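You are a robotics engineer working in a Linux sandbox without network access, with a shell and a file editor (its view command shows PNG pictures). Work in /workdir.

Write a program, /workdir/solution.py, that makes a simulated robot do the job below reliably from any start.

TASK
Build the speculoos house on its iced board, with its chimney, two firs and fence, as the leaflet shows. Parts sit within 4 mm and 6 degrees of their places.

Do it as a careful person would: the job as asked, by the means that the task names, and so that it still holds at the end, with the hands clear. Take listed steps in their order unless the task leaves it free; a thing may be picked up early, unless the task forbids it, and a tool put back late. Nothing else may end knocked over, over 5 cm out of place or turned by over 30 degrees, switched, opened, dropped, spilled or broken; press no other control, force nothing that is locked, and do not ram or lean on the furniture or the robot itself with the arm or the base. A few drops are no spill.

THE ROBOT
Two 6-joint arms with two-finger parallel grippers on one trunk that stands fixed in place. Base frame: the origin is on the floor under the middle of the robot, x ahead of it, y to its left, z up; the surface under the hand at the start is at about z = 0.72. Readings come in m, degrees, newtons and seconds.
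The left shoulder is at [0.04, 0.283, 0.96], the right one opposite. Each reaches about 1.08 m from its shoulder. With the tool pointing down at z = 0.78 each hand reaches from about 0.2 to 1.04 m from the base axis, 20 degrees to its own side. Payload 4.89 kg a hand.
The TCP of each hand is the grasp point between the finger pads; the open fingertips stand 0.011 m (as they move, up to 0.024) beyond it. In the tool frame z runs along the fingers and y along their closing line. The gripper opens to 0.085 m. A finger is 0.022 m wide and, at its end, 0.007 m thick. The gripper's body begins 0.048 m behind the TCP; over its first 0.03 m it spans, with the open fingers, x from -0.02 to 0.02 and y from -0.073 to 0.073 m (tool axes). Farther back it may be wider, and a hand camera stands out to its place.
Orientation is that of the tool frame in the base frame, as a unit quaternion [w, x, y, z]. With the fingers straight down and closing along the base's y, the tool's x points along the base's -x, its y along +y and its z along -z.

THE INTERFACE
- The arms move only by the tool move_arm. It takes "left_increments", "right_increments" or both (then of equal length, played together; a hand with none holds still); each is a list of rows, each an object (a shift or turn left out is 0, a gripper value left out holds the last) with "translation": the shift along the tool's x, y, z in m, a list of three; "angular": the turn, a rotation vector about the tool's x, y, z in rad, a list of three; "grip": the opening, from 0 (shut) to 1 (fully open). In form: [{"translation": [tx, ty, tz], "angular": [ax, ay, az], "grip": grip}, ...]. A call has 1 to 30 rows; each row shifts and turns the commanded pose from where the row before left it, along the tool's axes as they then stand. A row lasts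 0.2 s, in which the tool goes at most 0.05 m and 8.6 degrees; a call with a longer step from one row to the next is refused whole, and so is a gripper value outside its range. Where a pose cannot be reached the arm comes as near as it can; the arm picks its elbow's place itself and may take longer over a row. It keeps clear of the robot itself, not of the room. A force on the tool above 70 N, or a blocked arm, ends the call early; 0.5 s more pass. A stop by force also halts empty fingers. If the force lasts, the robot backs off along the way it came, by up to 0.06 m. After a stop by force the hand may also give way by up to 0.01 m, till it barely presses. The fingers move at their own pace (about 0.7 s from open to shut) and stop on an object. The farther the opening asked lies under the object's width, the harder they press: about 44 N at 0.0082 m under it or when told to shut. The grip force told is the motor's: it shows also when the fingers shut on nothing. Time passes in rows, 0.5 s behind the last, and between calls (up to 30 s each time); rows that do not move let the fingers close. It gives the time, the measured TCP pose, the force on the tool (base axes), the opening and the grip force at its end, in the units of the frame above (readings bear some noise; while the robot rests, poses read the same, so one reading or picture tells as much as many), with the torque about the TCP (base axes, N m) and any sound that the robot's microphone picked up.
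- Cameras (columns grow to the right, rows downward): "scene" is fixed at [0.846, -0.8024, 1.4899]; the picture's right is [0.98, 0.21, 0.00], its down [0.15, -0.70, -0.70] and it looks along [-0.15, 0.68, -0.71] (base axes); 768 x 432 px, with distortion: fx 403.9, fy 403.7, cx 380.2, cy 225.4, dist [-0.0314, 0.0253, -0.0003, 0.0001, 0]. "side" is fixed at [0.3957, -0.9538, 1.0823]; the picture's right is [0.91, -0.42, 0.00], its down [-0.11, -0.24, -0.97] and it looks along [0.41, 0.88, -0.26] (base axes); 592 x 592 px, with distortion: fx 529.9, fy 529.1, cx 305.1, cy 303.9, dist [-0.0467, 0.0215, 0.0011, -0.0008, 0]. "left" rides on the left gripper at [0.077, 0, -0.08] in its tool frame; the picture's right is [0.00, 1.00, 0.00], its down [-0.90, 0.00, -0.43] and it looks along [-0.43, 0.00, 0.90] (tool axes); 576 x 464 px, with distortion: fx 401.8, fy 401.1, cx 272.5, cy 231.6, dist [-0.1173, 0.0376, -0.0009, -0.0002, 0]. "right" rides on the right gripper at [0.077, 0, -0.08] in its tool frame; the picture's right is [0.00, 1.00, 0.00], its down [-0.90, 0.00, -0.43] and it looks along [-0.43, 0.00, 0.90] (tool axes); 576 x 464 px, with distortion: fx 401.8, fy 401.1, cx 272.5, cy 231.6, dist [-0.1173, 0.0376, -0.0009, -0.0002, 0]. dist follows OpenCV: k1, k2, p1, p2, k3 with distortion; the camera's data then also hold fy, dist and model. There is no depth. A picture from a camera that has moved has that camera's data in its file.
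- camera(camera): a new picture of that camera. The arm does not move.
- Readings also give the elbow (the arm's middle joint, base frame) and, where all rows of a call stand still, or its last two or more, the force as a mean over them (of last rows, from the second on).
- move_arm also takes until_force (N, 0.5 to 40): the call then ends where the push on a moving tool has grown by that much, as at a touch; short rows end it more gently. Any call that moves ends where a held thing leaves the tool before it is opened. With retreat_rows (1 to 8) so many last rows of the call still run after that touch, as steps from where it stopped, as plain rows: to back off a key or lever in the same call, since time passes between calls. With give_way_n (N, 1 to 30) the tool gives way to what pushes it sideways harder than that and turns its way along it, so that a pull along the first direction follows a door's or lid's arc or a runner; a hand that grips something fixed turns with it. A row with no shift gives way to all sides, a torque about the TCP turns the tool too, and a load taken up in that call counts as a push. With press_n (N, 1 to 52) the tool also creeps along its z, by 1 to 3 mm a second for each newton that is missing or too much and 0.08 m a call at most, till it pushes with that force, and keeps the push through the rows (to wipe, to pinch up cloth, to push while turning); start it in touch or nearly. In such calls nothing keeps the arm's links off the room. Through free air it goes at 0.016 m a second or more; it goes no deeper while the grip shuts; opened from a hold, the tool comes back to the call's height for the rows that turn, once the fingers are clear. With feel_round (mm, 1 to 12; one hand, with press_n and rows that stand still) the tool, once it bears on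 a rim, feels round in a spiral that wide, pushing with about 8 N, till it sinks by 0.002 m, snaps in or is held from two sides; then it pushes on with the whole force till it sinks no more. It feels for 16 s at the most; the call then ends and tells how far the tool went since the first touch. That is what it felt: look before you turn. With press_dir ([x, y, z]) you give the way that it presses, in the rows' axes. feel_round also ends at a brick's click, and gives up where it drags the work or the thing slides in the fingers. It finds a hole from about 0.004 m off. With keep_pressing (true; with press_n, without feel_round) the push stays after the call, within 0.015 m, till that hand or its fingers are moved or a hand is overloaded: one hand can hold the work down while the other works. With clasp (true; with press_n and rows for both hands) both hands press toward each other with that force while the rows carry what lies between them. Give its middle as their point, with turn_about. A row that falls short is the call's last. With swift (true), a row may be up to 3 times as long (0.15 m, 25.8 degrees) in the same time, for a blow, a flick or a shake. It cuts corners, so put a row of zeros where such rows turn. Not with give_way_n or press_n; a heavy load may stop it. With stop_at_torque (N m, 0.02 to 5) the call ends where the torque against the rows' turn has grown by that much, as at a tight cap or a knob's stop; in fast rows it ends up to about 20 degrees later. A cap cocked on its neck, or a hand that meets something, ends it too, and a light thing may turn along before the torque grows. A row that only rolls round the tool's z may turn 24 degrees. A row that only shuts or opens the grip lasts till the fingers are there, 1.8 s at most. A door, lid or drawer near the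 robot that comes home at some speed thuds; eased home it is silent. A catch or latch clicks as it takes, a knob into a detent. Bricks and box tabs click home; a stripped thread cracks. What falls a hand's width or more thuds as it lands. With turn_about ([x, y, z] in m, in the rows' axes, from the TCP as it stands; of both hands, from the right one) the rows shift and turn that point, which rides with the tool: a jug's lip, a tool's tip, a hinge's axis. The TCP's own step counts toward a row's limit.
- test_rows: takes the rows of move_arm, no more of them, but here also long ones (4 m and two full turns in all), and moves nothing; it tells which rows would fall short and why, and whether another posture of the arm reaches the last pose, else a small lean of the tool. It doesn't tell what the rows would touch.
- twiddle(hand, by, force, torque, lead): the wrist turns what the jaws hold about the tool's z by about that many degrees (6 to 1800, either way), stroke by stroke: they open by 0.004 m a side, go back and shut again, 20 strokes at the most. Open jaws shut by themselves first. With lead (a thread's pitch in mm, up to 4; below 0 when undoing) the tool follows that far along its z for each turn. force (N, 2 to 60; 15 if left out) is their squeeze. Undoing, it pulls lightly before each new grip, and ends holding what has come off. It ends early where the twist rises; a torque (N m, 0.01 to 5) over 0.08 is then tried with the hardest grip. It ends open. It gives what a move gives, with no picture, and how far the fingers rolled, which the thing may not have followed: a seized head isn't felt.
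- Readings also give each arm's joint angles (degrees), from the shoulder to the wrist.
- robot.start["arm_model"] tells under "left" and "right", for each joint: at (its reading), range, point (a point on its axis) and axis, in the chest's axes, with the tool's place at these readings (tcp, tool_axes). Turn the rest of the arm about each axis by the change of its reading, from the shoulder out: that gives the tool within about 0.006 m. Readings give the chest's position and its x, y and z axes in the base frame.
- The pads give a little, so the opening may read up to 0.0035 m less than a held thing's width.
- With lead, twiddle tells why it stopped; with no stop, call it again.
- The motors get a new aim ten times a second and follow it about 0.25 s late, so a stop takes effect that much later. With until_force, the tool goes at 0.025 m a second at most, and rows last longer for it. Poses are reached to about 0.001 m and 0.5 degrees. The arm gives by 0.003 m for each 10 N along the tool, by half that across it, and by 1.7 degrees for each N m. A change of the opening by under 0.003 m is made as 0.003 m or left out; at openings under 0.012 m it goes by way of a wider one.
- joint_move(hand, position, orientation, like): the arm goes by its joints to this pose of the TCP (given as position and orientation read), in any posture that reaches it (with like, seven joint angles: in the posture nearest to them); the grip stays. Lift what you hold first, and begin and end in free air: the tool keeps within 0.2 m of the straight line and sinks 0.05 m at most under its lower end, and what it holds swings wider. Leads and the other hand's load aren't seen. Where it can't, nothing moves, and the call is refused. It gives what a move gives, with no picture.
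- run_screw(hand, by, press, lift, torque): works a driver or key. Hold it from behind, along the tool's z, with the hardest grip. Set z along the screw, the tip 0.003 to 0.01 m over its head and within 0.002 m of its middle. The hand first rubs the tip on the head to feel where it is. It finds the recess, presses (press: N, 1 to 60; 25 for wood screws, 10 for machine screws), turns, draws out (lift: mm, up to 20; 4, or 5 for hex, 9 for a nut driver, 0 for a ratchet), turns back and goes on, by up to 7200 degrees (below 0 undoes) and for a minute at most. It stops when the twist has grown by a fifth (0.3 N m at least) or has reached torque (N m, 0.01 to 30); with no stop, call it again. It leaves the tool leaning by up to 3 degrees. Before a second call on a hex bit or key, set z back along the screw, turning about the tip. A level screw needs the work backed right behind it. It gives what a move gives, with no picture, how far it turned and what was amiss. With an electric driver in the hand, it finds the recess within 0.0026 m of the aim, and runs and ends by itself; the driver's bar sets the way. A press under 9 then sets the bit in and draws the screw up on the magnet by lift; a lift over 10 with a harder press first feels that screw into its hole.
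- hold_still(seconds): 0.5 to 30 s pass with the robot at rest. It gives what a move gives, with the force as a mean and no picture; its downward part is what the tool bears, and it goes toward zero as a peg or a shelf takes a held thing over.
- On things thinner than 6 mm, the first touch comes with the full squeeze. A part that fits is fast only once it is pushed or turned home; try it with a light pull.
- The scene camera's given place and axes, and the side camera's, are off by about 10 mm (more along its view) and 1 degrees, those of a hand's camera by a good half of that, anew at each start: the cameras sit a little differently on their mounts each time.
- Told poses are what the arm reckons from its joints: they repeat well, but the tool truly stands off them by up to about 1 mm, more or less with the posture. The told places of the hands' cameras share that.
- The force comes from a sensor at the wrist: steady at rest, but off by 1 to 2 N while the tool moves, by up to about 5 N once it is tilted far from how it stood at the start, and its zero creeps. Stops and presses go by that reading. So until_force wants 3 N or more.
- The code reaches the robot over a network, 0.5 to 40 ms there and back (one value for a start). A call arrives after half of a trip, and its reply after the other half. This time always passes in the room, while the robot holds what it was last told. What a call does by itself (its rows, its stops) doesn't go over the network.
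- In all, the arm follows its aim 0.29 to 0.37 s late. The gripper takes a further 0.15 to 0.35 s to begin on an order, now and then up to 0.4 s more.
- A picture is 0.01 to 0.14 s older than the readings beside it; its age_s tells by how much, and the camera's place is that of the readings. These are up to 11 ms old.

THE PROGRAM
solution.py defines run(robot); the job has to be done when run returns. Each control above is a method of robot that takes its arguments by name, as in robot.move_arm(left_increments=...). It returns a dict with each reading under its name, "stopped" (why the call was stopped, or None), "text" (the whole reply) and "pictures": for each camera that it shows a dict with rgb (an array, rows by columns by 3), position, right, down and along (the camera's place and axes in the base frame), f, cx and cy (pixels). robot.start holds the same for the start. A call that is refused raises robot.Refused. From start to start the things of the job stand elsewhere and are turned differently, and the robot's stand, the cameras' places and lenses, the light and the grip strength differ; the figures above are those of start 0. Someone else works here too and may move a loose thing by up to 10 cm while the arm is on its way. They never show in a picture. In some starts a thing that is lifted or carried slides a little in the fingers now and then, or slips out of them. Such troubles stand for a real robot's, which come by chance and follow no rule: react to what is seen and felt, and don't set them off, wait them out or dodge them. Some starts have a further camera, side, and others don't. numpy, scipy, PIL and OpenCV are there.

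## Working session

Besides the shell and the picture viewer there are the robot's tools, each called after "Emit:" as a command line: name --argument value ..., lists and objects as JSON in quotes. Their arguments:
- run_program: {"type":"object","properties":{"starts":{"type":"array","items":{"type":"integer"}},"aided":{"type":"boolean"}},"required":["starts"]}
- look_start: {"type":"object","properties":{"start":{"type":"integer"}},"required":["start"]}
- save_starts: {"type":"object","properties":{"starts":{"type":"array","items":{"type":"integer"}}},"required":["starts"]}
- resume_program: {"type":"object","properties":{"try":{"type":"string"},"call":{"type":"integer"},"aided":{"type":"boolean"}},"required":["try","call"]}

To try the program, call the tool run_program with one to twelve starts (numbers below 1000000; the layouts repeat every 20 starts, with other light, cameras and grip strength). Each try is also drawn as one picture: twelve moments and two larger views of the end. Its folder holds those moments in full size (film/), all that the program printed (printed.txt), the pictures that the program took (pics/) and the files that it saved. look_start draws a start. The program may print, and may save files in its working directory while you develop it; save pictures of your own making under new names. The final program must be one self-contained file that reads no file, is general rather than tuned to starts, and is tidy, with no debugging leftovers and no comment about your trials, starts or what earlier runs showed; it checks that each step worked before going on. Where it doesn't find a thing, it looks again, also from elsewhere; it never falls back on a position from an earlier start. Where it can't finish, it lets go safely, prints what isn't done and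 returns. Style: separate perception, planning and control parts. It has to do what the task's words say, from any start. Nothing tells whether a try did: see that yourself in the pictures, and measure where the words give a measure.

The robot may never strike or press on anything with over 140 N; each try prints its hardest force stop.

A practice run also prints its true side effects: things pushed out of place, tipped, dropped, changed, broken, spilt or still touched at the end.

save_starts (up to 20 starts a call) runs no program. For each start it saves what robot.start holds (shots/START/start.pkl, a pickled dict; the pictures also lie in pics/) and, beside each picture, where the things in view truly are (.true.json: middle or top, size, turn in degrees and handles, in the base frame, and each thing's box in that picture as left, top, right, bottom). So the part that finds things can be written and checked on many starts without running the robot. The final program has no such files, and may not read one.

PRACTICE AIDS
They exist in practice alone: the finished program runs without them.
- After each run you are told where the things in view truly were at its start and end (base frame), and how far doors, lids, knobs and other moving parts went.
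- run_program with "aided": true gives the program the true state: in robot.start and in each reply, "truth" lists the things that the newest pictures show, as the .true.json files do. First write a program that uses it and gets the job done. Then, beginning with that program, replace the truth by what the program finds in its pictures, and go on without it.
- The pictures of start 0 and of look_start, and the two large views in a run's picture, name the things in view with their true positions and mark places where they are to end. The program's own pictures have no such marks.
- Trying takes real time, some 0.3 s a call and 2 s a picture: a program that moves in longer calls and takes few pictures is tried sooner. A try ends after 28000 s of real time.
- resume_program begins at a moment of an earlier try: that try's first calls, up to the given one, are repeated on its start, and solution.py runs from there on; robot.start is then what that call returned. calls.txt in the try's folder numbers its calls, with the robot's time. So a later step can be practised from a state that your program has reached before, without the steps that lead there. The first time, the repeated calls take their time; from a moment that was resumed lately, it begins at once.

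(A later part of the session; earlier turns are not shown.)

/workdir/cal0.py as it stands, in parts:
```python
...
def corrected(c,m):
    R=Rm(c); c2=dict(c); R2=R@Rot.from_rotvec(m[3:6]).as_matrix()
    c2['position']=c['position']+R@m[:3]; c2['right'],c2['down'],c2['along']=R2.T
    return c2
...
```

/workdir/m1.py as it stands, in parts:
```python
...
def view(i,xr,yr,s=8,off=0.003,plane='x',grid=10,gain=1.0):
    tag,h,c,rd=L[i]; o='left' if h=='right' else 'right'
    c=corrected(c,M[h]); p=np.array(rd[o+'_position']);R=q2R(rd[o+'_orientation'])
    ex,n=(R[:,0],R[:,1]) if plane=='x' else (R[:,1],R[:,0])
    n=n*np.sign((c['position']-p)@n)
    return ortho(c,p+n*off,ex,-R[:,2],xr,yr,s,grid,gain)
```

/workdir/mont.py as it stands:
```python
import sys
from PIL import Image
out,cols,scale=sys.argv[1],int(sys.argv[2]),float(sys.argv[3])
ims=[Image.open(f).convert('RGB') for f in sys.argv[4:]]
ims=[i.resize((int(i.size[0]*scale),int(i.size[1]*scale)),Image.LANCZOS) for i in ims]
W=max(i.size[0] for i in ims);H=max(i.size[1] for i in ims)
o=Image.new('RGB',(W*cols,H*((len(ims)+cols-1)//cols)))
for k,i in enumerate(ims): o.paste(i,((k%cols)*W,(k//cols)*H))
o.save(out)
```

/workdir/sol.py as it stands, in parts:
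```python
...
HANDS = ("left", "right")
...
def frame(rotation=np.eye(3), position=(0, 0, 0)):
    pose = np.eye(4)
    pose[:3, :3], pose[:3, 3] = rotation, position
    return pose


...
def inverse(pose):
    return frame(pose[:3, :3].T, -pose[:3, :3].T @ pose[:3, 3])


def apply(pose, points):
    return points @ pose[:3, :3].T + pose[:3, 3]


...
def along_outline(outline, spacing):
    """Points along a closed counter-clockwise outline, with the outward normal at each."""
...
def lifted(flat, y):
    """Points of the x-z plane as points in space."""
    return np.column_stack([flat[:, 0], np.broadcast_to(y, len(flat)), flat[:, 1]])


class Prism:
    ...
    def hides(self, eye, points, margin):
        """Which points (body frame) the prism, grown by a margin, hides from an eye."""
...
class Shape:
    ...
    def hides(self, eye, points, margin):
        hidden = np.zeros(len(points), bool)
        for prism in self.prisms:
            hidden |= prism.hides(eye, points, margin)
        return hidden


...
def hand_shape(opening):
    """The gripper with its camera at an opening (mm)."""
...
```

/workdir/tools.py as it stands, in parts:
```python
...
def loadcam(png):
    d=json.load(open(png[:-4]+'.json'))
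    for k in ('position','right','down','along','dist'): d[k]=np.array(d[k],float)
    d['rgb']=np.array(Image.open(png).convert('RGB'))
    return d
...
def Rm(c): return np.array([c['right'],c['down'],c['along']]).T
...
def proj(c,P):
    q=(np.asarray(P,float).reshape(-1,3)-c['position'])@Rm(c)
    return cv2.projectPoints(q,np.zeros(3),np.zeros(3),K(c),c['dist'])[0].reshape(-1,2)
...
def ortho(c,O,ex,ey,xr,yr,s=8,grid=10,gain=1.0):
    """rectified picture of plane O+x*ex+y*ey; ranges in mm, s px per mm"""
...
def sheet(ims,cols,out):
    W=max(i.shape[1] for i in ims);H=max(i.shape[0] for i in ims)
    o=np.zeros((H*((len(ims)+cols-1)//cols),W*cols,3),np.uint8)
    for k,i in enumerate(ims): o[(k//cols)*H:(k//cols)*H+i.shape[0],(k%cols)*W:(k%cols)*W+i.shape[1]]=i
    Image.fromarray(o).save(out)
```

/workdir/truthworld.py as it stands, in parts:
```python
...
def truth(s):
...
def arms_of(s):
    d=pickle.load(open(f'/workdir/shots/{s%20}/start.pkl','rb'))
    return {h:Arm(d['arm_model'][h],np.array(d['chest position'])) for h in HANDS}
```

View /workdir/v/a.png

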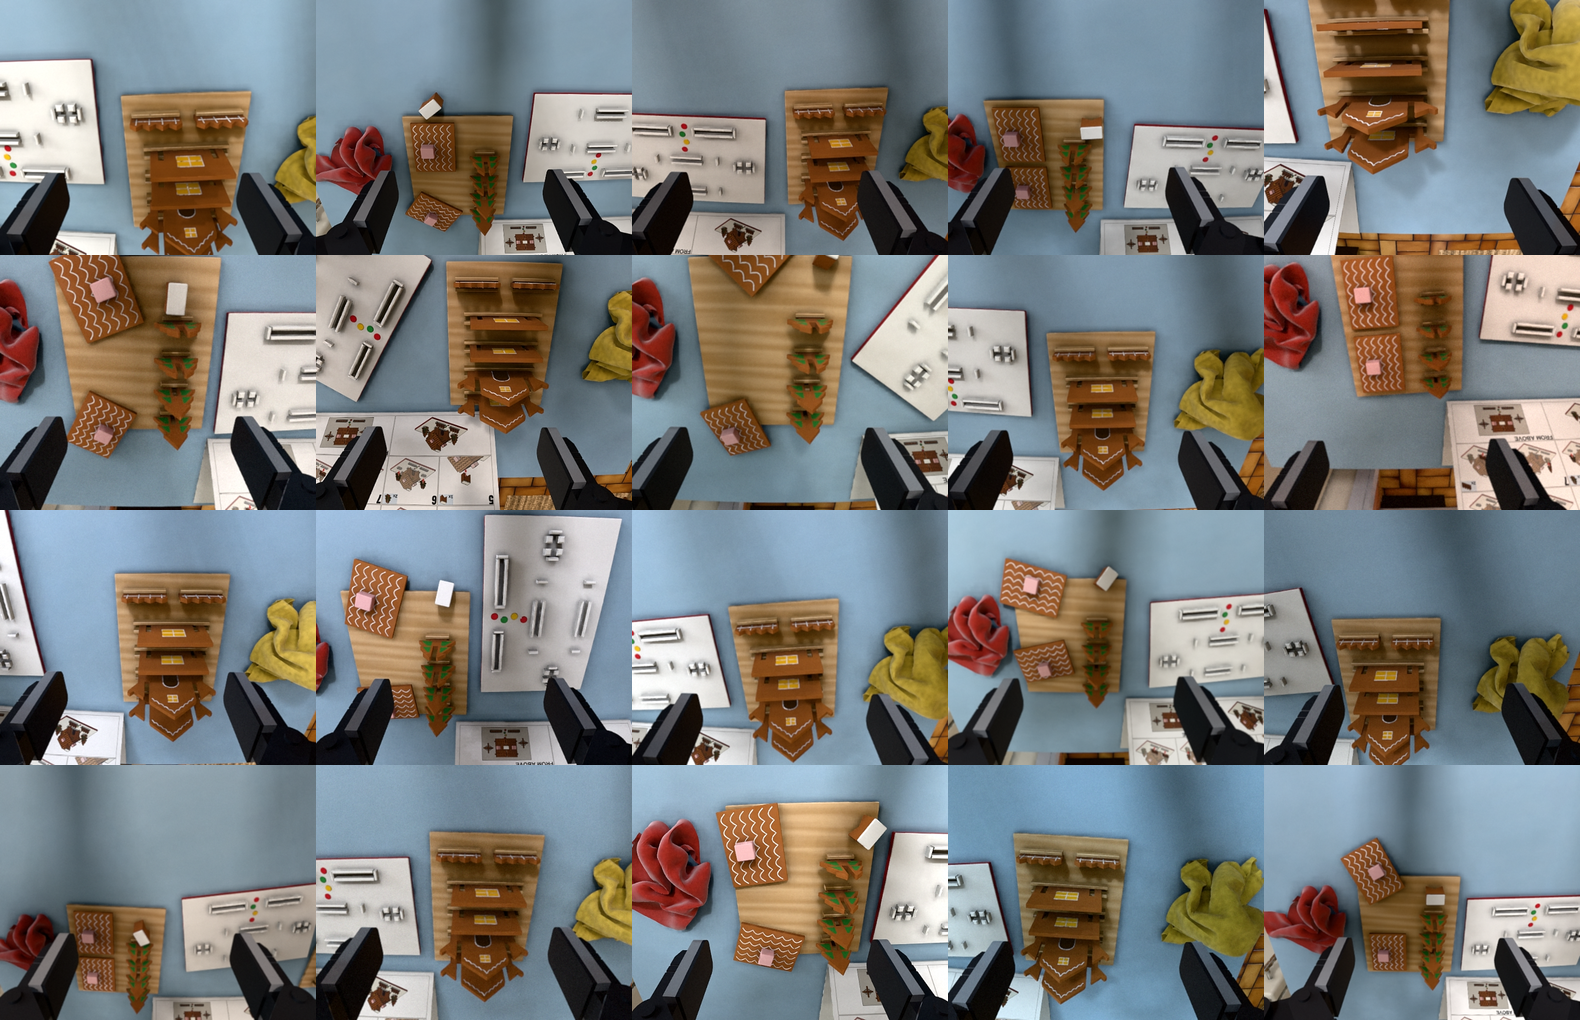

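View /workdir/v/b.png

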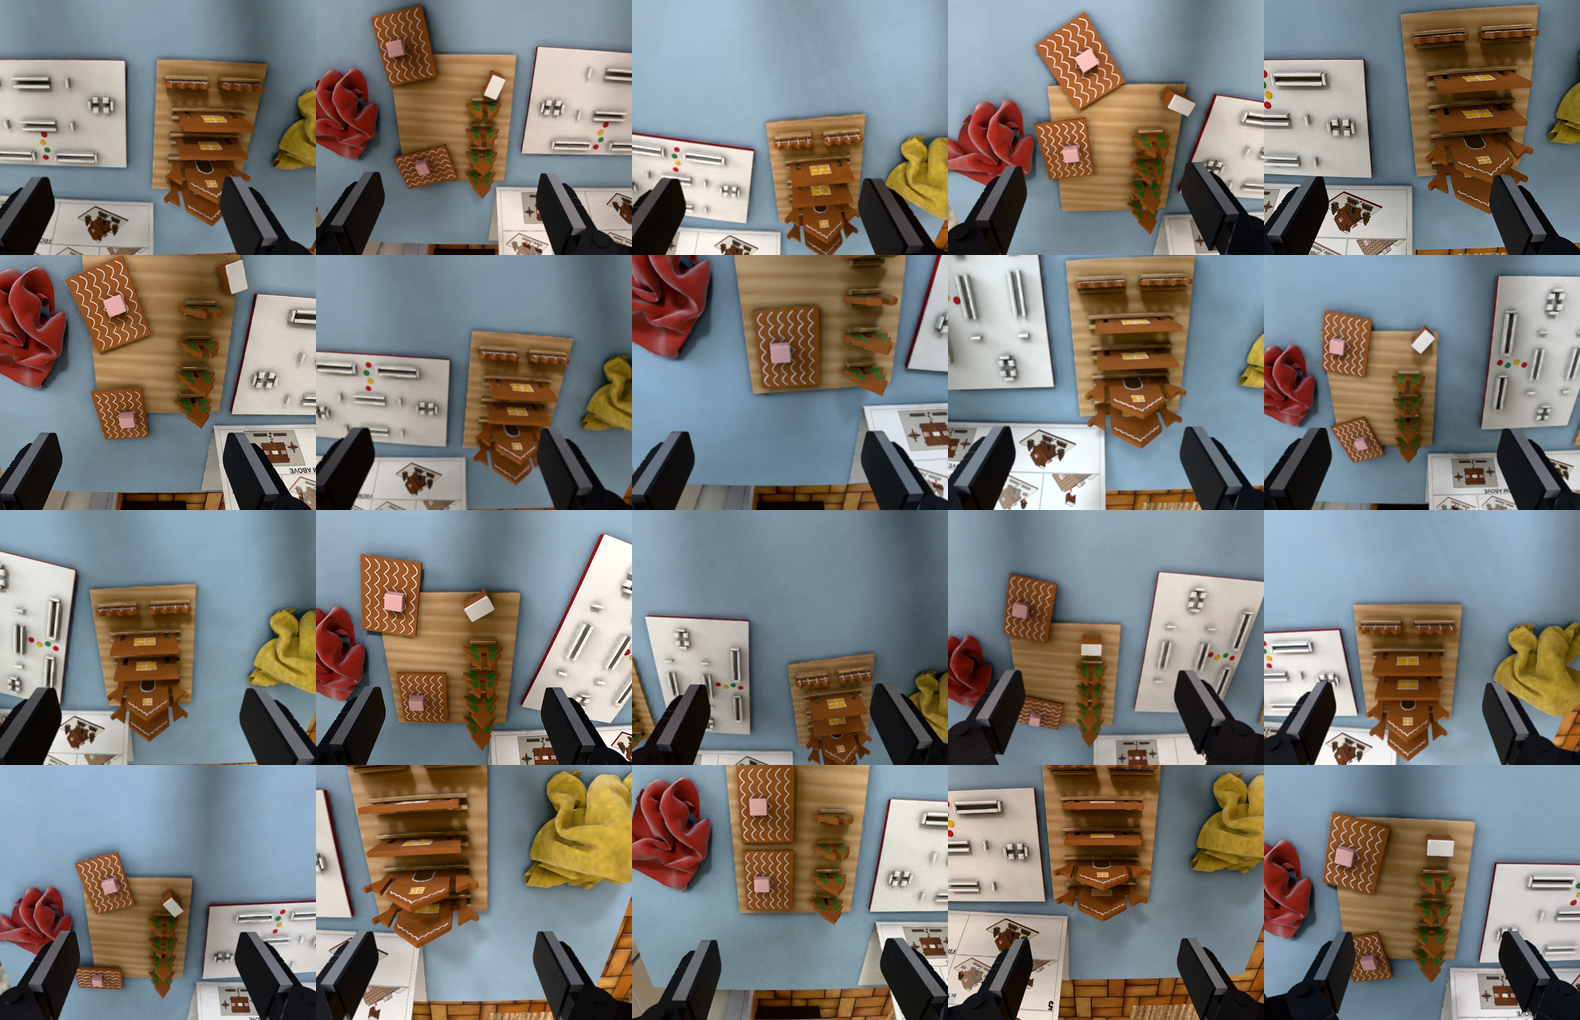

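```bash
cd /workdir; cat > col0.py <<'E'
from truthworld import *
from tools import *
import matplotlib
E
python3 -c "import matplotlib; print(matplotlib.__version__)"; cat > col0.py <<'E'
from truthworld import *
from tools import *
rows=[]
H=np.zeros((400,400,3)); N=np.zeros((400,400))
for s in range(20):
    W=truth(s); B=[t for t in W if t.kind=='board'][0]
    for h in HANDS:
        c=loadcam(f'shots/{s}/pics/000_{h}.png'); im=cv2.GaussianBlur(c['rgb'].astype(np.float32),(0,0),1.0)
        g=np.array([(x,y,0) for x in range(-140,141,10) for y in range(-90,91,10)])*1e-3
        P=apply(B.pose,g); q=(P-c['position'])@Rm(c); u=proj(c,P); ok=(np.abs(q[:,0]/q[:,2])<.7)&(u[:,0]>2)&(u[:,0]<573)&(u[:,1]>2)&(u[:,1]<290)
        if ok.sum()<10: print(s,h,'no board'); continue
        w=np.median(im[u[ok,1].astype(int),u[ok,0].astype(int)],axis=0)
        blue=im[(im[...,2]>im[...,0]*1.12)&(im[...,2]>70)]; b=np.median(blue,axis=0)
        flat=c['rgb'].astype(float)-cv2.GaussianBlur(c['rgb'].astype(np.float32),(0,0),2.0)
        m=(im[...,2]>im[...,0]*1.12)&(im[...,2]>70); m=cv2.erode(m.astype(np.uint8),np.ones((15,15)))>0
        print(s,h,'white',w.round(),np.log(w/w[1])[::2].round(3),'table',b.round(),(np.log(b/b[1])-np.log(w/w[1]))[::2].round(3),'noise',flat[m].std(0).round(1))
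        x=(im+4)/(w/w[1]); a=np.log(x[...,0]/x[...,1]); bb=np.log(x[...,2]/x[...,1])
        ia=np.clip((a+1.5)/3.5*400,0,399).astype(int); ib=np.clip((bb+2.2)/3.5*400,0,399).astype(int)
        np.add.at(N,(ib,ia),1); np.add.at(H,(ib,ia),im/im.max(-1,keepdims=True))
o=H/np.maximum(N,1)[...,None]*np.clip(np.log1p(N)/np.log(3000),0,1)[...,None]**1.5*255
o=cv2.resize(o.astype(np.uint8),(1200,1200),interpolation=cv2.INTER_NEAREST)
for v in np.arange(-1.5,2.01,.25):
    x=int((v+1.5)/3.5*1200); cv2.line(o,(x,0),(x,1200),(60,60,60),1); cv2.putText(o,'%g'%v,(x+2,14),0,.45,(255,255,255))
for v in np.arange(-2,1.3,.25):
    y=int((v+2.2)/3.5*1200); cv2.line(o,(0,y),(1200,y),(60,60,60),1); cv2.putText(o,'%g'%v,(2,y-2),0,.45,(255,255,255))
Image.fromarray(o).save('v/a.png')
E
python3 col0.py
```

```text
0 left white [247. 243. 234.] [ 0.017 -0.037] table [137. 162. 178.] [-0.191  0.131] noise [0.9 0.9 0.9]
0 right white [200. 195. 187.] [ 0.029 -0.039] table [127. 150. 166.] [-0.199  0.136] noise [0.7 0.7 0.7]
1 left white [182. 168. 157.] [ 0.075 -0.068] table [107. 122. 132.] [-0.207  0.145] noise [1.3 1.3 1.3]
1 right white [175. 173. 170.] [ 0.014 -0.017] table [108. 131. 148.] [-0.208  0.142] noise [1.  1.  1.1]
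2 left white [237. 232. 227.] [ 0.024 -0.019] table [127. 149. 166.] [-0.18   0.129] noise [1.2 1.2 1.2]
2 right white [229. 221. 213.] [ 0.035 -0.04 ] table [122. 143. 156.] [-0.195  0.128] noise [2.3 2.3 2.3]
3 left white [180. 171. 163.] [ 0.054 -0.049] table [101. 117. 128.] [-0.204  0.134] noise [1.4 1.4 1.4]
3 right white [223. 217. 204.] [ 0.025 -0.061] table [117. 141. 153.] [-0.207  0.143] noise [1.5 1.5 1.5]
4 left white [200. 197. 191.] [ 0.018 -0.028] table [113. 135. 150.] [-0.191  0.134] noise [1.3 1.3 1.3]
4 right white [231. 206. 190.] [ 0.119 -0.081] table [125. 135. 142.] [-0.199  0.135] noise [2.4 2.4 2.4]
5 left white [208. 207. 208.] [0.005 0.005] table [136. 164. 190.] [-0.193  0.145] noise [1.9 2.  2.1]
5 right white [165. 160. 160.] [ 0.031 -0.001] table [125. 149. 172.] [-0.21   0.142] noise [1.7 1.7 1.7]
6 left white [231. 230. 230.] [ 0.005 -0.001] table [130. 156. 177.] [-0.193  0.124] noise [1.4 1.4 1.4]
6 right white [206. 202. 194.] [ 0.019 -0.043] table [133. 158. 173.] [-0.192  0.133] noise [0.7 0.7 0.7]
7 left white [148. 147. 144.] [ 0.004 -0.025] table [ 98. 120. 136.] [-0.21   0.148] noise [1.8 1.8 1.8]
7 right white [176. 164. 152.] [ 0.069 -0.073] table [117. 134. 144.] [-0.208  0.142] noise [0.9 0.9 0.9]
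8 left white [204. 200. 196.] [ 0.02  -0.023] table [120. 143. 161.] [-0.2    0.136] noise [2.3 2.3 2.3]
8 right white [215. 211. 204.] [ 0.019 -0.035] table [132. 158. 177.] [-0.202  0.144] noise [1.6 1.6 1.7]
9 left white [174. 190. 196.] [-0.092  0.028] table [108. 145. 171.] [-0.206  0.137] noise [2.3 2.3 2.3]
9 right white [220. 214. 208.] [ 0.027 -0.029] table [140. 166. 185.] [-0.196  0.136] noise [0.8 0.8 0.8]
10 left white [189. 182. 172.] [ 0.036 -0.054] table [113. 133. 145.] [-0.196  0.141] noise [0.8 0.8 0.8]
10 right white [215. 199. 188.] [ 0.073 -0.058] table [119. 135. 146.] [-0.202  0.135] noise [1.1 1.1 1.1]
11 left white [223. 215. 207.] [ 0.036 -0.039] table [149. 174. 192.] [-0.194  0.135] noise [1.4 1.4 1.4]
11 right white [213. 202. 190.] [ 0.052 -0.061] table [135. 155. 168.] [-0.196  0.141] noise [1.4 1.4 1.4]
12 left white [189. 186. 179.] [ 0.018 -0.041] table [100. 119. 132.] [-0.2    0.139] noise [1.1 1.1 1.1]
12 right white [210. 202. 191.] [ 0.037 -0.056] table [110. 130. 142.] [-0.204  0.14 ] noise [1.3 1.3 1.4]
13 left white [178. 172. 164.] [ 0.037 -0.046] table [106. 126. 138.] [-0.205  0.138] noise [1.4 1.4 1.4]
13 right no board
14 left white [195. 199. 196.] [-0.018 -0.015] table [121. 148. 166.] [-0.187  0.13 ] noise [1. 1. 1.]
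14 right white [166. 165. 160.] [ 0.008 -0.03 ] table [116. 141. 158.] [-0.199  0.148] noise [1.4 1.4 1.4]
15 left white [210. 210. 203.] [ 0.001 -0.033] table [123. 148. 163.] [-0.187  0.126] noise [0.8 0.8 0.8]
15 right white [235. 227. 218.] [ 0.036 -0.039] table [123. 143. 158.] [-0.189  0.138] noise [1.3 1.3 1.3]
16 left white [196. 191. 184.] [ 0.026 -0.038] table [110. 130. 144.] [-0.197  0.137] noise [1.6 1.6 1.6]
16 right white [192. 181. 172.] [ 0.056 -0.05 ] table [122. 142. 155.] [-0.203  0.143] noise [1.8 1.8 1.8]
17 left white [228. 224. 220.] [ 0.02  -0.019] table [137. 162. 182.] [-0.19   0.132] noise [0.8 0.8 0.8]
17 right white [169. 163. 158.] [ 0.035 -0.029] table [136. 164. 186.] [-0.219  0.157] noise [1.6 1.6 1.6]
18 left white [225. 217. 208.] [ 0.038 -0.04 ] table [128. 146. 157.] [-0.169  0.11 ] noise [1.4 1.4 1.4]
18 right white [221. 218. 208.] [ 0.012 -0.05 ] table [123. 147. 159.] [-0.188  0.131] noise [2.2 2.2 2.2]
19 left white [198. 182. 168.] [ 0.081 -0.079] table [105. 119. 126.] [-0.206  0.135] noise [1.6 1.6 1.6]
19 right white [210. 207. 205.] [ 0.013 -0.009] table [122. 147. 167.] [-0.195  0.137] noise [1. 1. 1.]Traceback (most recent call last):
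  File "<string>", line 1, in <module>
    import matplotlib; print(matplotlib.__version__)
    ^^^^^^^^^^^^^^^^^
ModuleNotFoundError: No module named 'matplotlib'
```

View /workdir/v/a.png

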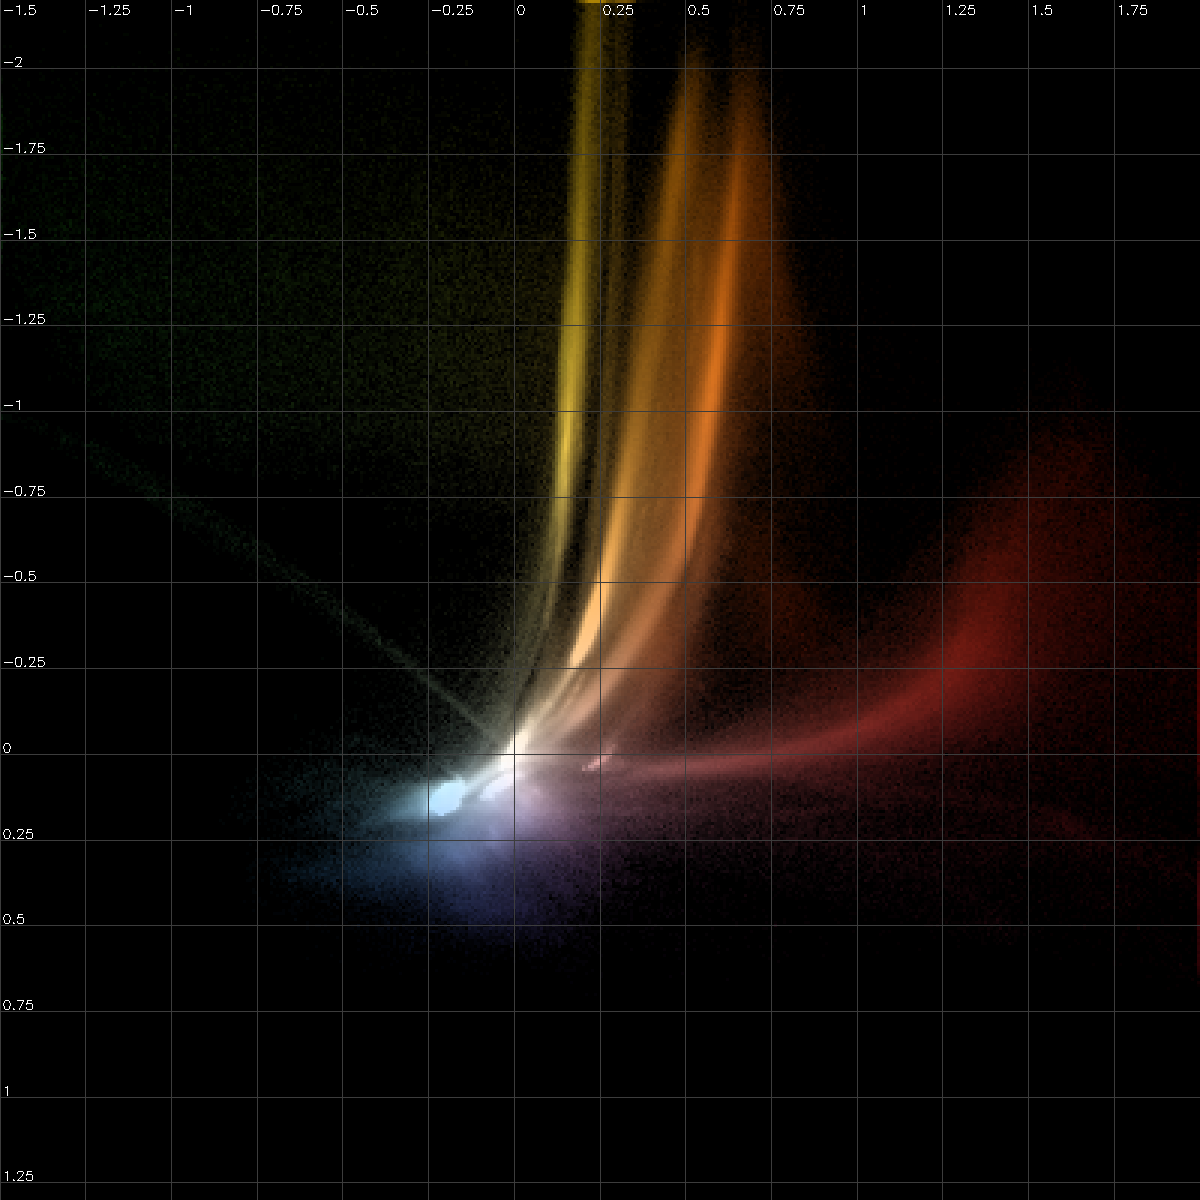

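```bash
cd /workdir; cat > col1.py <<'E'
from tools import *
import glob
def balance(rgb):
    im=cv2.GaussianBlur(rgb.astype(np.float32),(0,0),1.0)[::3,::3].reshape(-1,3)+1
    c=np.log(im/im[:,1:2]); m=(c[:,2]-c[:,0]>.15)&(c[:,2]-c[:,0]<.55)&(im[:,1]>70)&(c[:,0]<-.05)
    t=np.median(c[m],axis=0); return np.exp(t-[-.2,0,.137]),m.mean()
N=np.zeros((2,300,600));H=np.zeros((2,300,600,3))
fs=[f'shots/{s}/pics/000_{h}.png' for s in range(20) for h in('left','right')]
for f in fs+sorted(glob.glob('runs/005_start0/pics/*t.png')):
    c=loadcam(f); g,fr=balance(c['rgb']); im=cv2.GaussianBlur(c['rgb'].astype(np.float32),(0,0),.7)/g
    if '005_' in f and f[-9:-8] in '05_': print(f[-14:],np.log(g).round(3),round(fr,2),end='; ')
    hsv=cv2.cvtColor(im.astype(np.float32),cv2.COLOR_RGB2HSV); hh=(hsv[...,0]+60)%360
    ih=np.clip(hh*2,0,599).astype(int); ok=hsv[...,2]>35
    np.add.at(N[0],(np.clip(hsv[...,1]*299,0,299).astype(int)[ok],ih[ok]),1); np.add.at(H[0],(np.clip(hsv[...,1]*299,0,299).astype(int)[ok],ih[ok]),(im/im.max(-1,keepdims=True).clip(1))[ok])
    ok=hsv[...,1]>.3
    np.add.at(N[1],(np.clip(hsv[...,2],0,299).astype(int)[ok],ih[ok]),1); np.add.at(H[1],(np.clip(hsv[...,2],0,299).astype(int)[ok],ih[ok]),(im/im.max(-1,keepdims=True).clip(1))[ok])
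o=H/np.maximum(N,1)[...,None]*np.clip(np.log1p(N)/np.log(8000),0,1)[...,None]**1.7*255
o=cv2.resize(np.vstack(o).astype(np.uint8),(1800,1200),interpolation=cv2.INTER_NEAREST)
for v in range(-60,240,10):
    x=int((v+60)*6); cv2.line(o,(x,0),(x,1200),(50,50,50),1); cv2.putText(o,'%g'%v,(x+2,614),0,.45,(255,255,255))
for k in range(1,10):
    cv2.putText(o,'%g'%(k/10),(2,k*60),0,.45,(255,255,255)); cv2.putText(o,'%g'%(k*30),(2,600+k*60),0,.45,(255,255,255))
Image.fromarray(o).save('v/a.png')
E
python3 col1.py
```

```text
s/000_left.png [ 0.026  0.    -0.041] 0.48; s/011_left.png [ 0.061  0.    -0.082] 0.13; s/020_left.png [ 0.033  0.    -0.051] 0.33; s/026_left.png [ 0.029  0.    -0.049] 0.35; s/038_left.png [ 0.048  0.    -0.072] 0.33; s/047_left.png [ 0.051  0.    -0.045] 0.36; s/053_left.png [ 0.05   0.    -0.045] 0.38; s/065_left.png [ 0.051  0.    -0.067] 0.03; s/074_left.png [ 0.026  0.    -0.053] 0.22; s/080_left.png [ 0.022  0.    -0.045] 0.16; s/092_left.png [ 0.053  0.    -0.047] 0.11; s/101_left.png [ 0.023  0.    -0.045] 0.24; s/107_left.png [ 0.024  0.    -0.043] 0.17; s/295_left.png [ 0.041  0.    -0.039] 0.46; s/303_left.png [ 0.027  0.    -0.059] 0.29; s/308_left.png [ 0.024  0.    -0.055] 0.28; s/318_left.png [ 0.038  0.    -0.04 ] 0.3; s/326_left.png [ 0.02   0.    -0.051] 0.3; s/333_left.png [ 0.02  0.   -0.05] 0.32; 
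```

View /workdir/v/a.png

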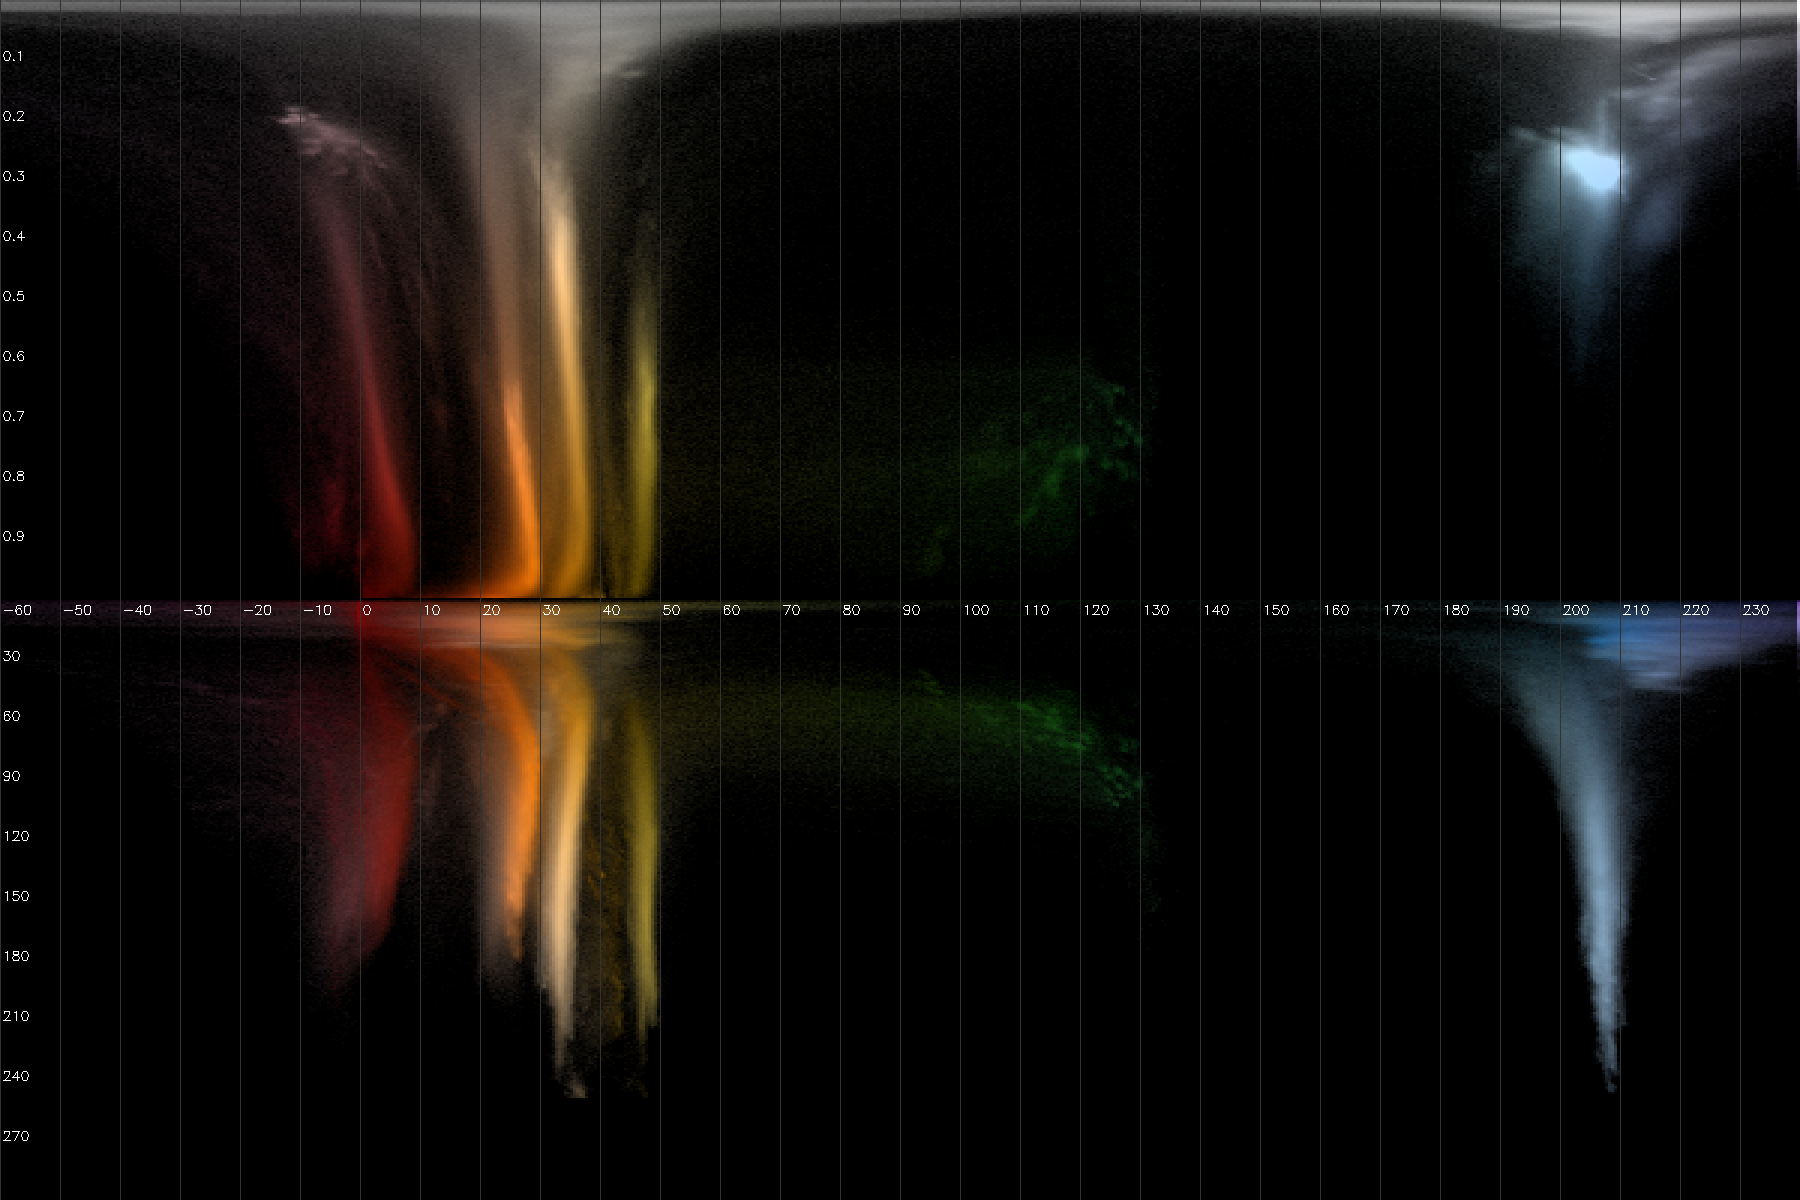

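```bash
cd /workdir; cat m1.py | head -30; python3 - <<'E'
import pickle
L=pickle.load(open('runs/004_start0/log.pkl','rb'))
print([(i,l[0],l[1]) for i,l in enumerate(L)])
E
grep -n "fine" runs/005_start0/printed.txt | head -14
cat > t1.py <<'E'
from tools import *
from cal0 import corrected
x=np.load('cal0_left.npy'); print(x)
c=corrected(loadcam('runs/003_start0/pics/004_left.png'),x[:6])
yaw=x[9]; ex=(np.cos(yaw),np.sin(yaw),0); ey=(-np.sin(yaw),np.cos(yaw),0)
a=ortho(c,x[6:9]+[0,0,.001],ex,ey,(-170,170),(-115,115),s=4.5)
Image.fromarray(a).save('v/a.png')
E
python3 t1.py
```

```text
from cal0 import *
from xlib import q2R
L=pickle.load(open('runs/004_start0/log.pkl','rb'))
import os
if not os.path.exists('cal0_right.npy'):
    np.save('cal0_right.npy',calib([l[2] for l in L[:8]],[.696,-.039,.729,np.pi/2]))
M={'left':np.load('cal0_left.npy')[:6],'right':np.load('cal0_right.npy')[:6]}
def view(i,xr,yr,s=8,off=0.003,plane='x',grid=10,gain=1.0):
    tag,h,c,rd=L[i]; o='left' if h=='right' else 'right'
    c=corrected(c,M[h]); p=np.array(rd[o+'_position']);R=q2R(rd[o+'_orientation'])
    ex,n=(R[:,0],R[:,1]) if plane=='x' else (R[:,1],R[:,0])
    n=n*np.sign((c['position']-p)@n)
    return ortho(c,p+n*off,ex,-R[:,2],xr,yr,s,grid,gain)
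[(0, 'cal', 'right'), (1, 'cal', 'right'), (2, 'cal', 'right'), (3, 'cal', 'right'), (4, 'cal', 'right'), (5, 'cal', 'right'), (6, 'cal', 'right'), (7, 'cal', 'right'), (8, 'door gable hover', 'left'), (9, 'door gable gripped', 'left'), (10, 'door gable own', 'left'), (11, 'door gable far', 'right'), (12, 'door gable face', 'right'), (13, 'door gable face2', 'right'), (14, 'gripper x', 'right'), (15, 'biscuit side wall hover', 'left'), (16, 'biscuit side wall gripped', 'left'), (17, 'biscuit side wall own', 'left'), (18, 'biscuit side wall far', 'right'), (19, 'biscuit side wall face', 'right'), (20, 'biscuit fence hover', 'left'), (21, 'biscuit fence gripped', 'left'), (22, 'biscuit fence own', 'left'), (23, 'biscuit fence far', 'right'), (24, 'biscuit fence face', 'right'), (25, 'forked fir half hover', 'right'), (26, 'forked fir half gripped', 'right'), (27, 'forked fir half own', 'right'), (28, 'forked fir half far', 'left'), (29, 'forked fir half face', 'left'), (30, 'pointed fir half hover', 'right'), (31, 'pointed fir half gripped', 'right'), (32, 'pointed fir half own', 'right'), (33, 'pointed fir half far', 'left'), (34, 'pointed fir half face', 'left'), (35, 'biscuit roof half hover', 'right'), (36, 'biscuit roof half gripped', 'right'), (37, 'biscuit roof half own', 'right'), (38, 'biscuit roof half far', 'left'), (39, 'biscuit roof half face', 'left'), (40, 'biscuit roof half end', 'left'), (41, 'gripper y', 'left'), (42, 'biscuit chimney hover', 'right'), (43, 'biscuit chimney gripped', 'right'), (44, 'biscuit chimney own', 'right'), (45, 'biscuit chimney far', 'left'), (46, 'biscuit chimney face', 'left'), (47, 'biscuit chimney end', 'left'), (48, 'gripper y', 'left'), (49, 'gripper open', 'right'), (50, 'gripper 0.6', 'right'), (51, 'gripper 0.3', 'right'),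 (52, 'gripper 0.08', 'right')]
3:   fine [ 0.4 -0.8  1. ] [ 0.2  0.4 -0.3] [-0.17  0.32  0.27]
7:   fine [ 0.2  0.1 -0.3] [0.3 0.2 0.5] [-0.08 -0.41  0.32]
17:   fine [ 0.   0.3 -0.3] [ 0.   0.3 -0.3] [-0.16 -0.   -0.22]
21:   fine [-0.5  0.7  0.7] [-0.1 -0.5  0.1] [-0.08 -0.4  -0.08]
31:   fine [0.2 0.4 0.3] [ 0.2 -0.6 -0.7] [ 0.16  0.   -0.06]
35:   fine [0.3 0.  0.2] [ 0.2 -0.1  0.1] [ 0.34  0.23 -0.23]
45:   fine [-0.5  0.  -0.5] [ 0.9  0.  -0.6] [-0.16 -0.   -0.06]
49:   fine [0.4 1.  0. ] [-0.7 -0.2 -0.2] [ 0.23 -0.    0.11]
59:   fine [ 0.  -0.6  0. ] [-0.5  0.5 -0.1] [ 0.16  0.32 -0.32]
64:   fine [ 0.2  0.8 -0.3] [ 0.1 -0.3  0.2] [-0.35  0.16 -0.22]
76:   fine [-0.8 -0.1  0.4] [0.2 0.  0.2] [ 0.11 -0.03 -0.08]
80:   fine [0.2 0.6 0. ] [-0.4 -0.5 -0.3] [-0.48  0.08 -0.1 ]
90:   fine [-0.7  0.2  0.2] [0.5 0.6 0.3] [-0.1  -0.21 -0.21]
94:   fine [ 0.2  0.4 -0.8] [0.1 0.6 0.6] [0.08 0.24 0.  ]
[-1.27342477e-03  1.39824111e-03  8.44519795e-03  5.19733000e-03
 -4.11464742e-03 -9.24954832e-04  6.95837348e-01 -4.01627120e-02
  7.30693103e-01  1.56972092e+00  1.61977258e-01 -2.67287405e-04]
```

View /workdir/v/a.png

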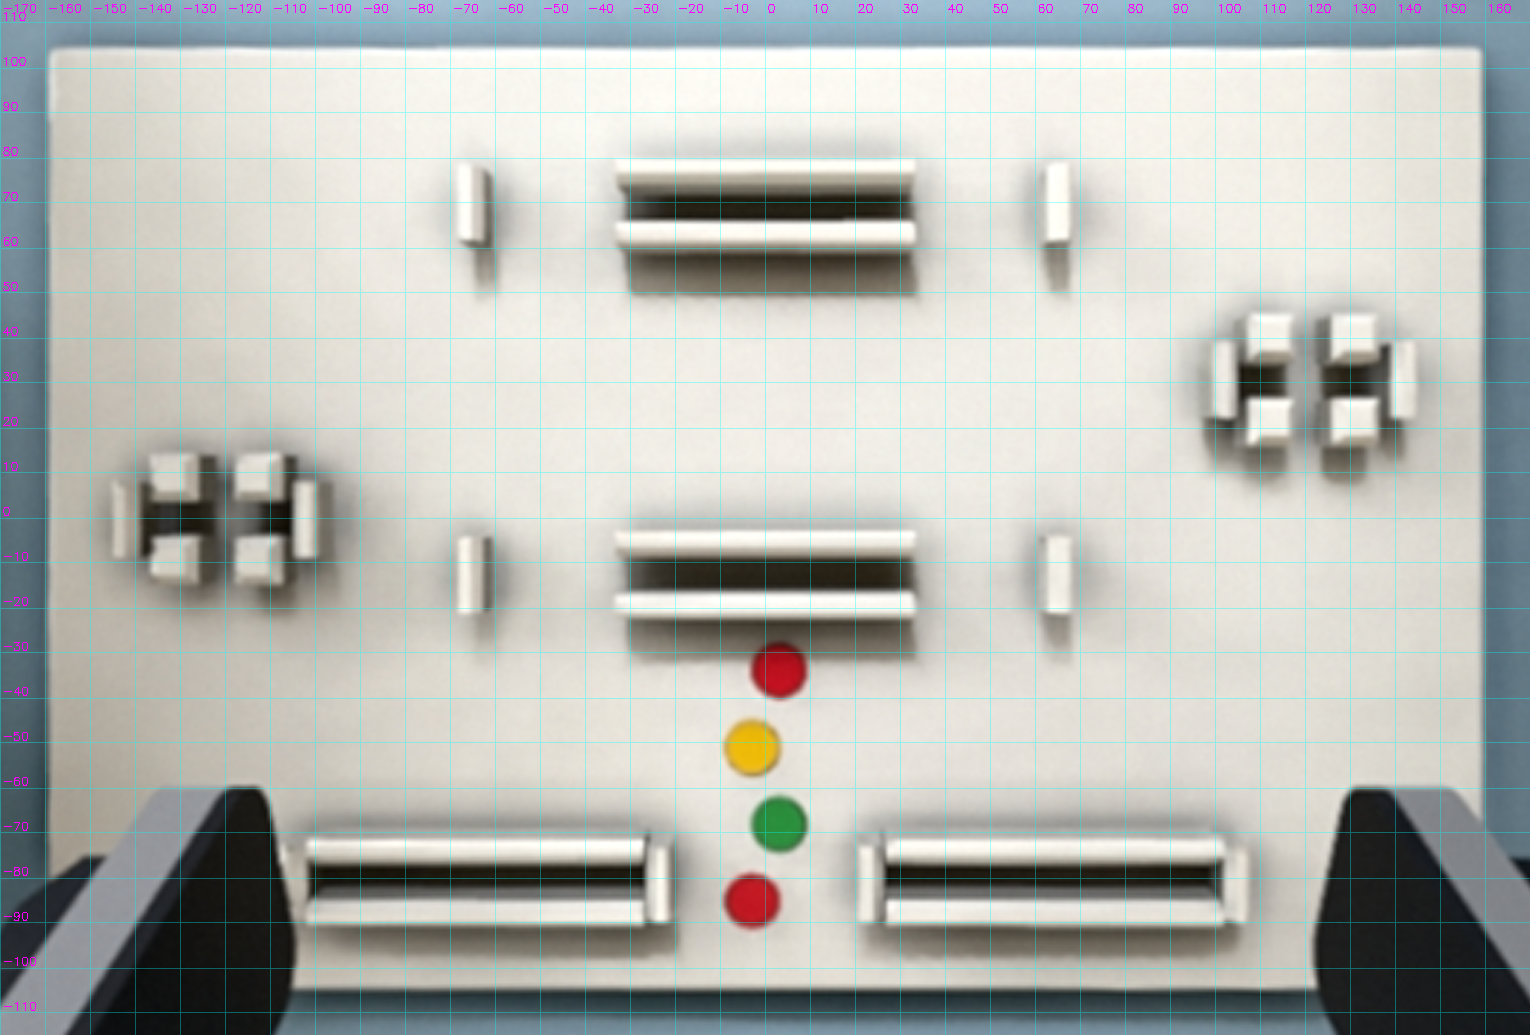

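```bash
cd /workdir
cat > src/30_views.py <<'E'


# ======================================================================================================================
# Perception
# ======================================================================================================================

COLOURS = ("other", "table", "white", "biscuit", "wood", "pink", "red", "yellow", "green")
TABLE_TINT = np.exp([-0.2, 0.0, 0.137])


def classify(rgb):
    """The index in COLOURS for each pixel of a white-balanced picture."""
    hue, saturation, value = cv2.split(cv2.cvtColor(rgb, cv2.COLOR_RGB2HSV))
    hue = (hue + 60) % 360 - 60
    browner = 27 + 5.5 * saturation - np.clip((70 - value) / 8, 0, 5)
    lit = value > 28
    rules = {
        "table": (hue > 180) & (hue < 213) & (saturation > 0.17) & (value > 45),
        "white": (saturation < 0.15) & (value > 70),
        "biscuit": (hue > 14) & (hue < browner) & (saturation > 0.4) & lit,
        "wood": (hue >= browner) & (hue < 39.5) & (saturation > 0.25) & lit,
        "pink": (hue > -35) & (hue < 12) & (saturation >= 0.15) & (saturation < 0.36) & (value > 60),
        "red": (hue > -25) & (hue < 12) & (saturation >= 0.36) & lit,
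        "yellow": (hue >= 39.5) & (hue < 60) & (saturation > 0.4) & lit,
        "green": (hue > 75) & (hue < 165) & (saturation > 0.35) & lit,
    }
    return np.select(list(rules.values()), [COLOURS.index(name) for name in rules]).astype(np.uint8)


def pick_pixels(image, pixels, interpolation=cv2.INTER_NEAREST):
    """The picture's values at a two-dimensional array of pixel positions."""
    return cv2.remap(image, pixels.astype(np.float32), None, interpolation, borderMode=cv2.BORDER_REPLICATE)


class Camera:
    """What is learnt about a hand camera: its colour cast, and how it sits on its mount."""

    def __init__(self):
        self.cast, self.mount = None, np.eye(4)

    def balanced(self, rgb):
        """A picture without the cast, which is told once from the table's colour."""
        rgb = rgb.astype(np.float32)
        if self.cast is None:
            pixels = cv2.blur(rgb, (5, 5)).reshape(-1, 3) + 1
            tints = pixels / pixels[:, 1:2]
            blueness = np.log(tints[:, 2] / tints[:, 0])
            table = (blueness > 0.12) & (blueness < 0.6) & (pixels[:, 1] > 60)
            if table.mean() < 0.1:
                return rgb
            self.cast = (np.median(tints[table], axis=0) / TABLE_TINT).astype(np.float32)
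        return rgb / self.cast


class View:
    """A picture of a hand camera, with the pose and the opening (mm) of the hand that took it."""

    def __init__(self, picture, camera, tool, opening):
        self.camera, self.tool = camera, tool
        self.rgb = camera.balanced(np.asarray(picture["rgb"]))
        self.labels = classify(cv2.GaussianBlur(self.rgb, (0, 0), 0.6))
        axes = np.column_stack([picture[name] for name in ("right", "down", "along")])
        self.told = frame(Rotation.from_matrix(axes).as_matrix(), picture["position"])
        self.focal = np.array([picture["f"], picture.get("fy", picture["f"])])
        self.centre, self.distortion = np.array([picture["cx"], picture["cy"]]), picture.get("dist", np.zeros(5))
        self.hand = hand_shape(round(opening))

    @property
    def pose(self):
        return self.told @ self.camera.mount

    def project(self, points, pose=None):
        """Pixel positions of points in the base frame; far outside for those that the lens does not take in."""
        local = apply(inverse(self.pose if pose is None else pose), points)
        x, y = np.moveaxis(local[..., :2] / np.maximum(local[..., 2:], 1e-4), -1, 0)
        k1, k2, p1, p2, k3 = self.distortion
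        square = np.minimum(x * x + y * y, 1.5)
        radial = 1 + square * (k1 + square * (k2 + square * k3))
        bent = (x * radial + 2 * p1 * x * y + p2 * (square + 2 * x * x),
                y * radial + 2 * p2 * x * y + p1 * (square + 2 * y * y))
        return np.stack(bent, axis=-1) * self.focal + self.centre

    @cached_property
    def free(self):
        """A mask of the pixels that show neither the picture's rim nor the hand itself."""
        mask = np.zeros(self.labels.shape, np.uint8)
        mask[3:-3, 3:-3] = 1
        for prism in self.hand.prisms[-6:]:
            outline = np.concatenate([prism.outline, along_outline(prism.outline, 3 * MM)[0]])
            points = np.concatenate([lifted(outline, side * prism.half) for side in (-1, 1)])
            pixels = self.project(apply(self.tool @ prism.place, points))
            cv2.fillConvexPoly(mask, cv2.convexHull(np.clip(pixels, -3000, 3000).astype(np.int32)), 0)
        return cv2.erode(mask, np.ones((9, 9), np.uint8))

    def unhidden(self, points, things, own=None):
        """Which points lie in the picture with nothing in front of them. A point's own thing hides it only sharply."""
        shown = pick_pixels(self.free, self.project(points)[None])[0] > 0
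        eye = self.pose[:3, 3]
        for thing in things:
            if shown.any():
                to_body = inverse(thing.pose)
                margin = -0.4 * MM if thing is own else 1.0 * MM
                shown[shown] = ~thing.shape.hides(apply(to_body, eye), apply(to_body, points[shown]), margin)
        return shown
E
cat > t2.py <<'E'
from m1 import *
ims=[view(12,(-85,85),(-120,30),s=4,gain=1.3),view(19,(-85,85),(-120,30),s=4,gain=1.3)]
for i in (8,9,10,15,16,17): ims.append(L[i][2]['rgb'])
sheet(ims,4,'v/a.png')
E
python3 t2.py; python3 mont.py v/b.png 5 0.62 $(ls runs/005_start0/pics/*t.png | sed -n 3,32p)
```

```text
(no output)
```

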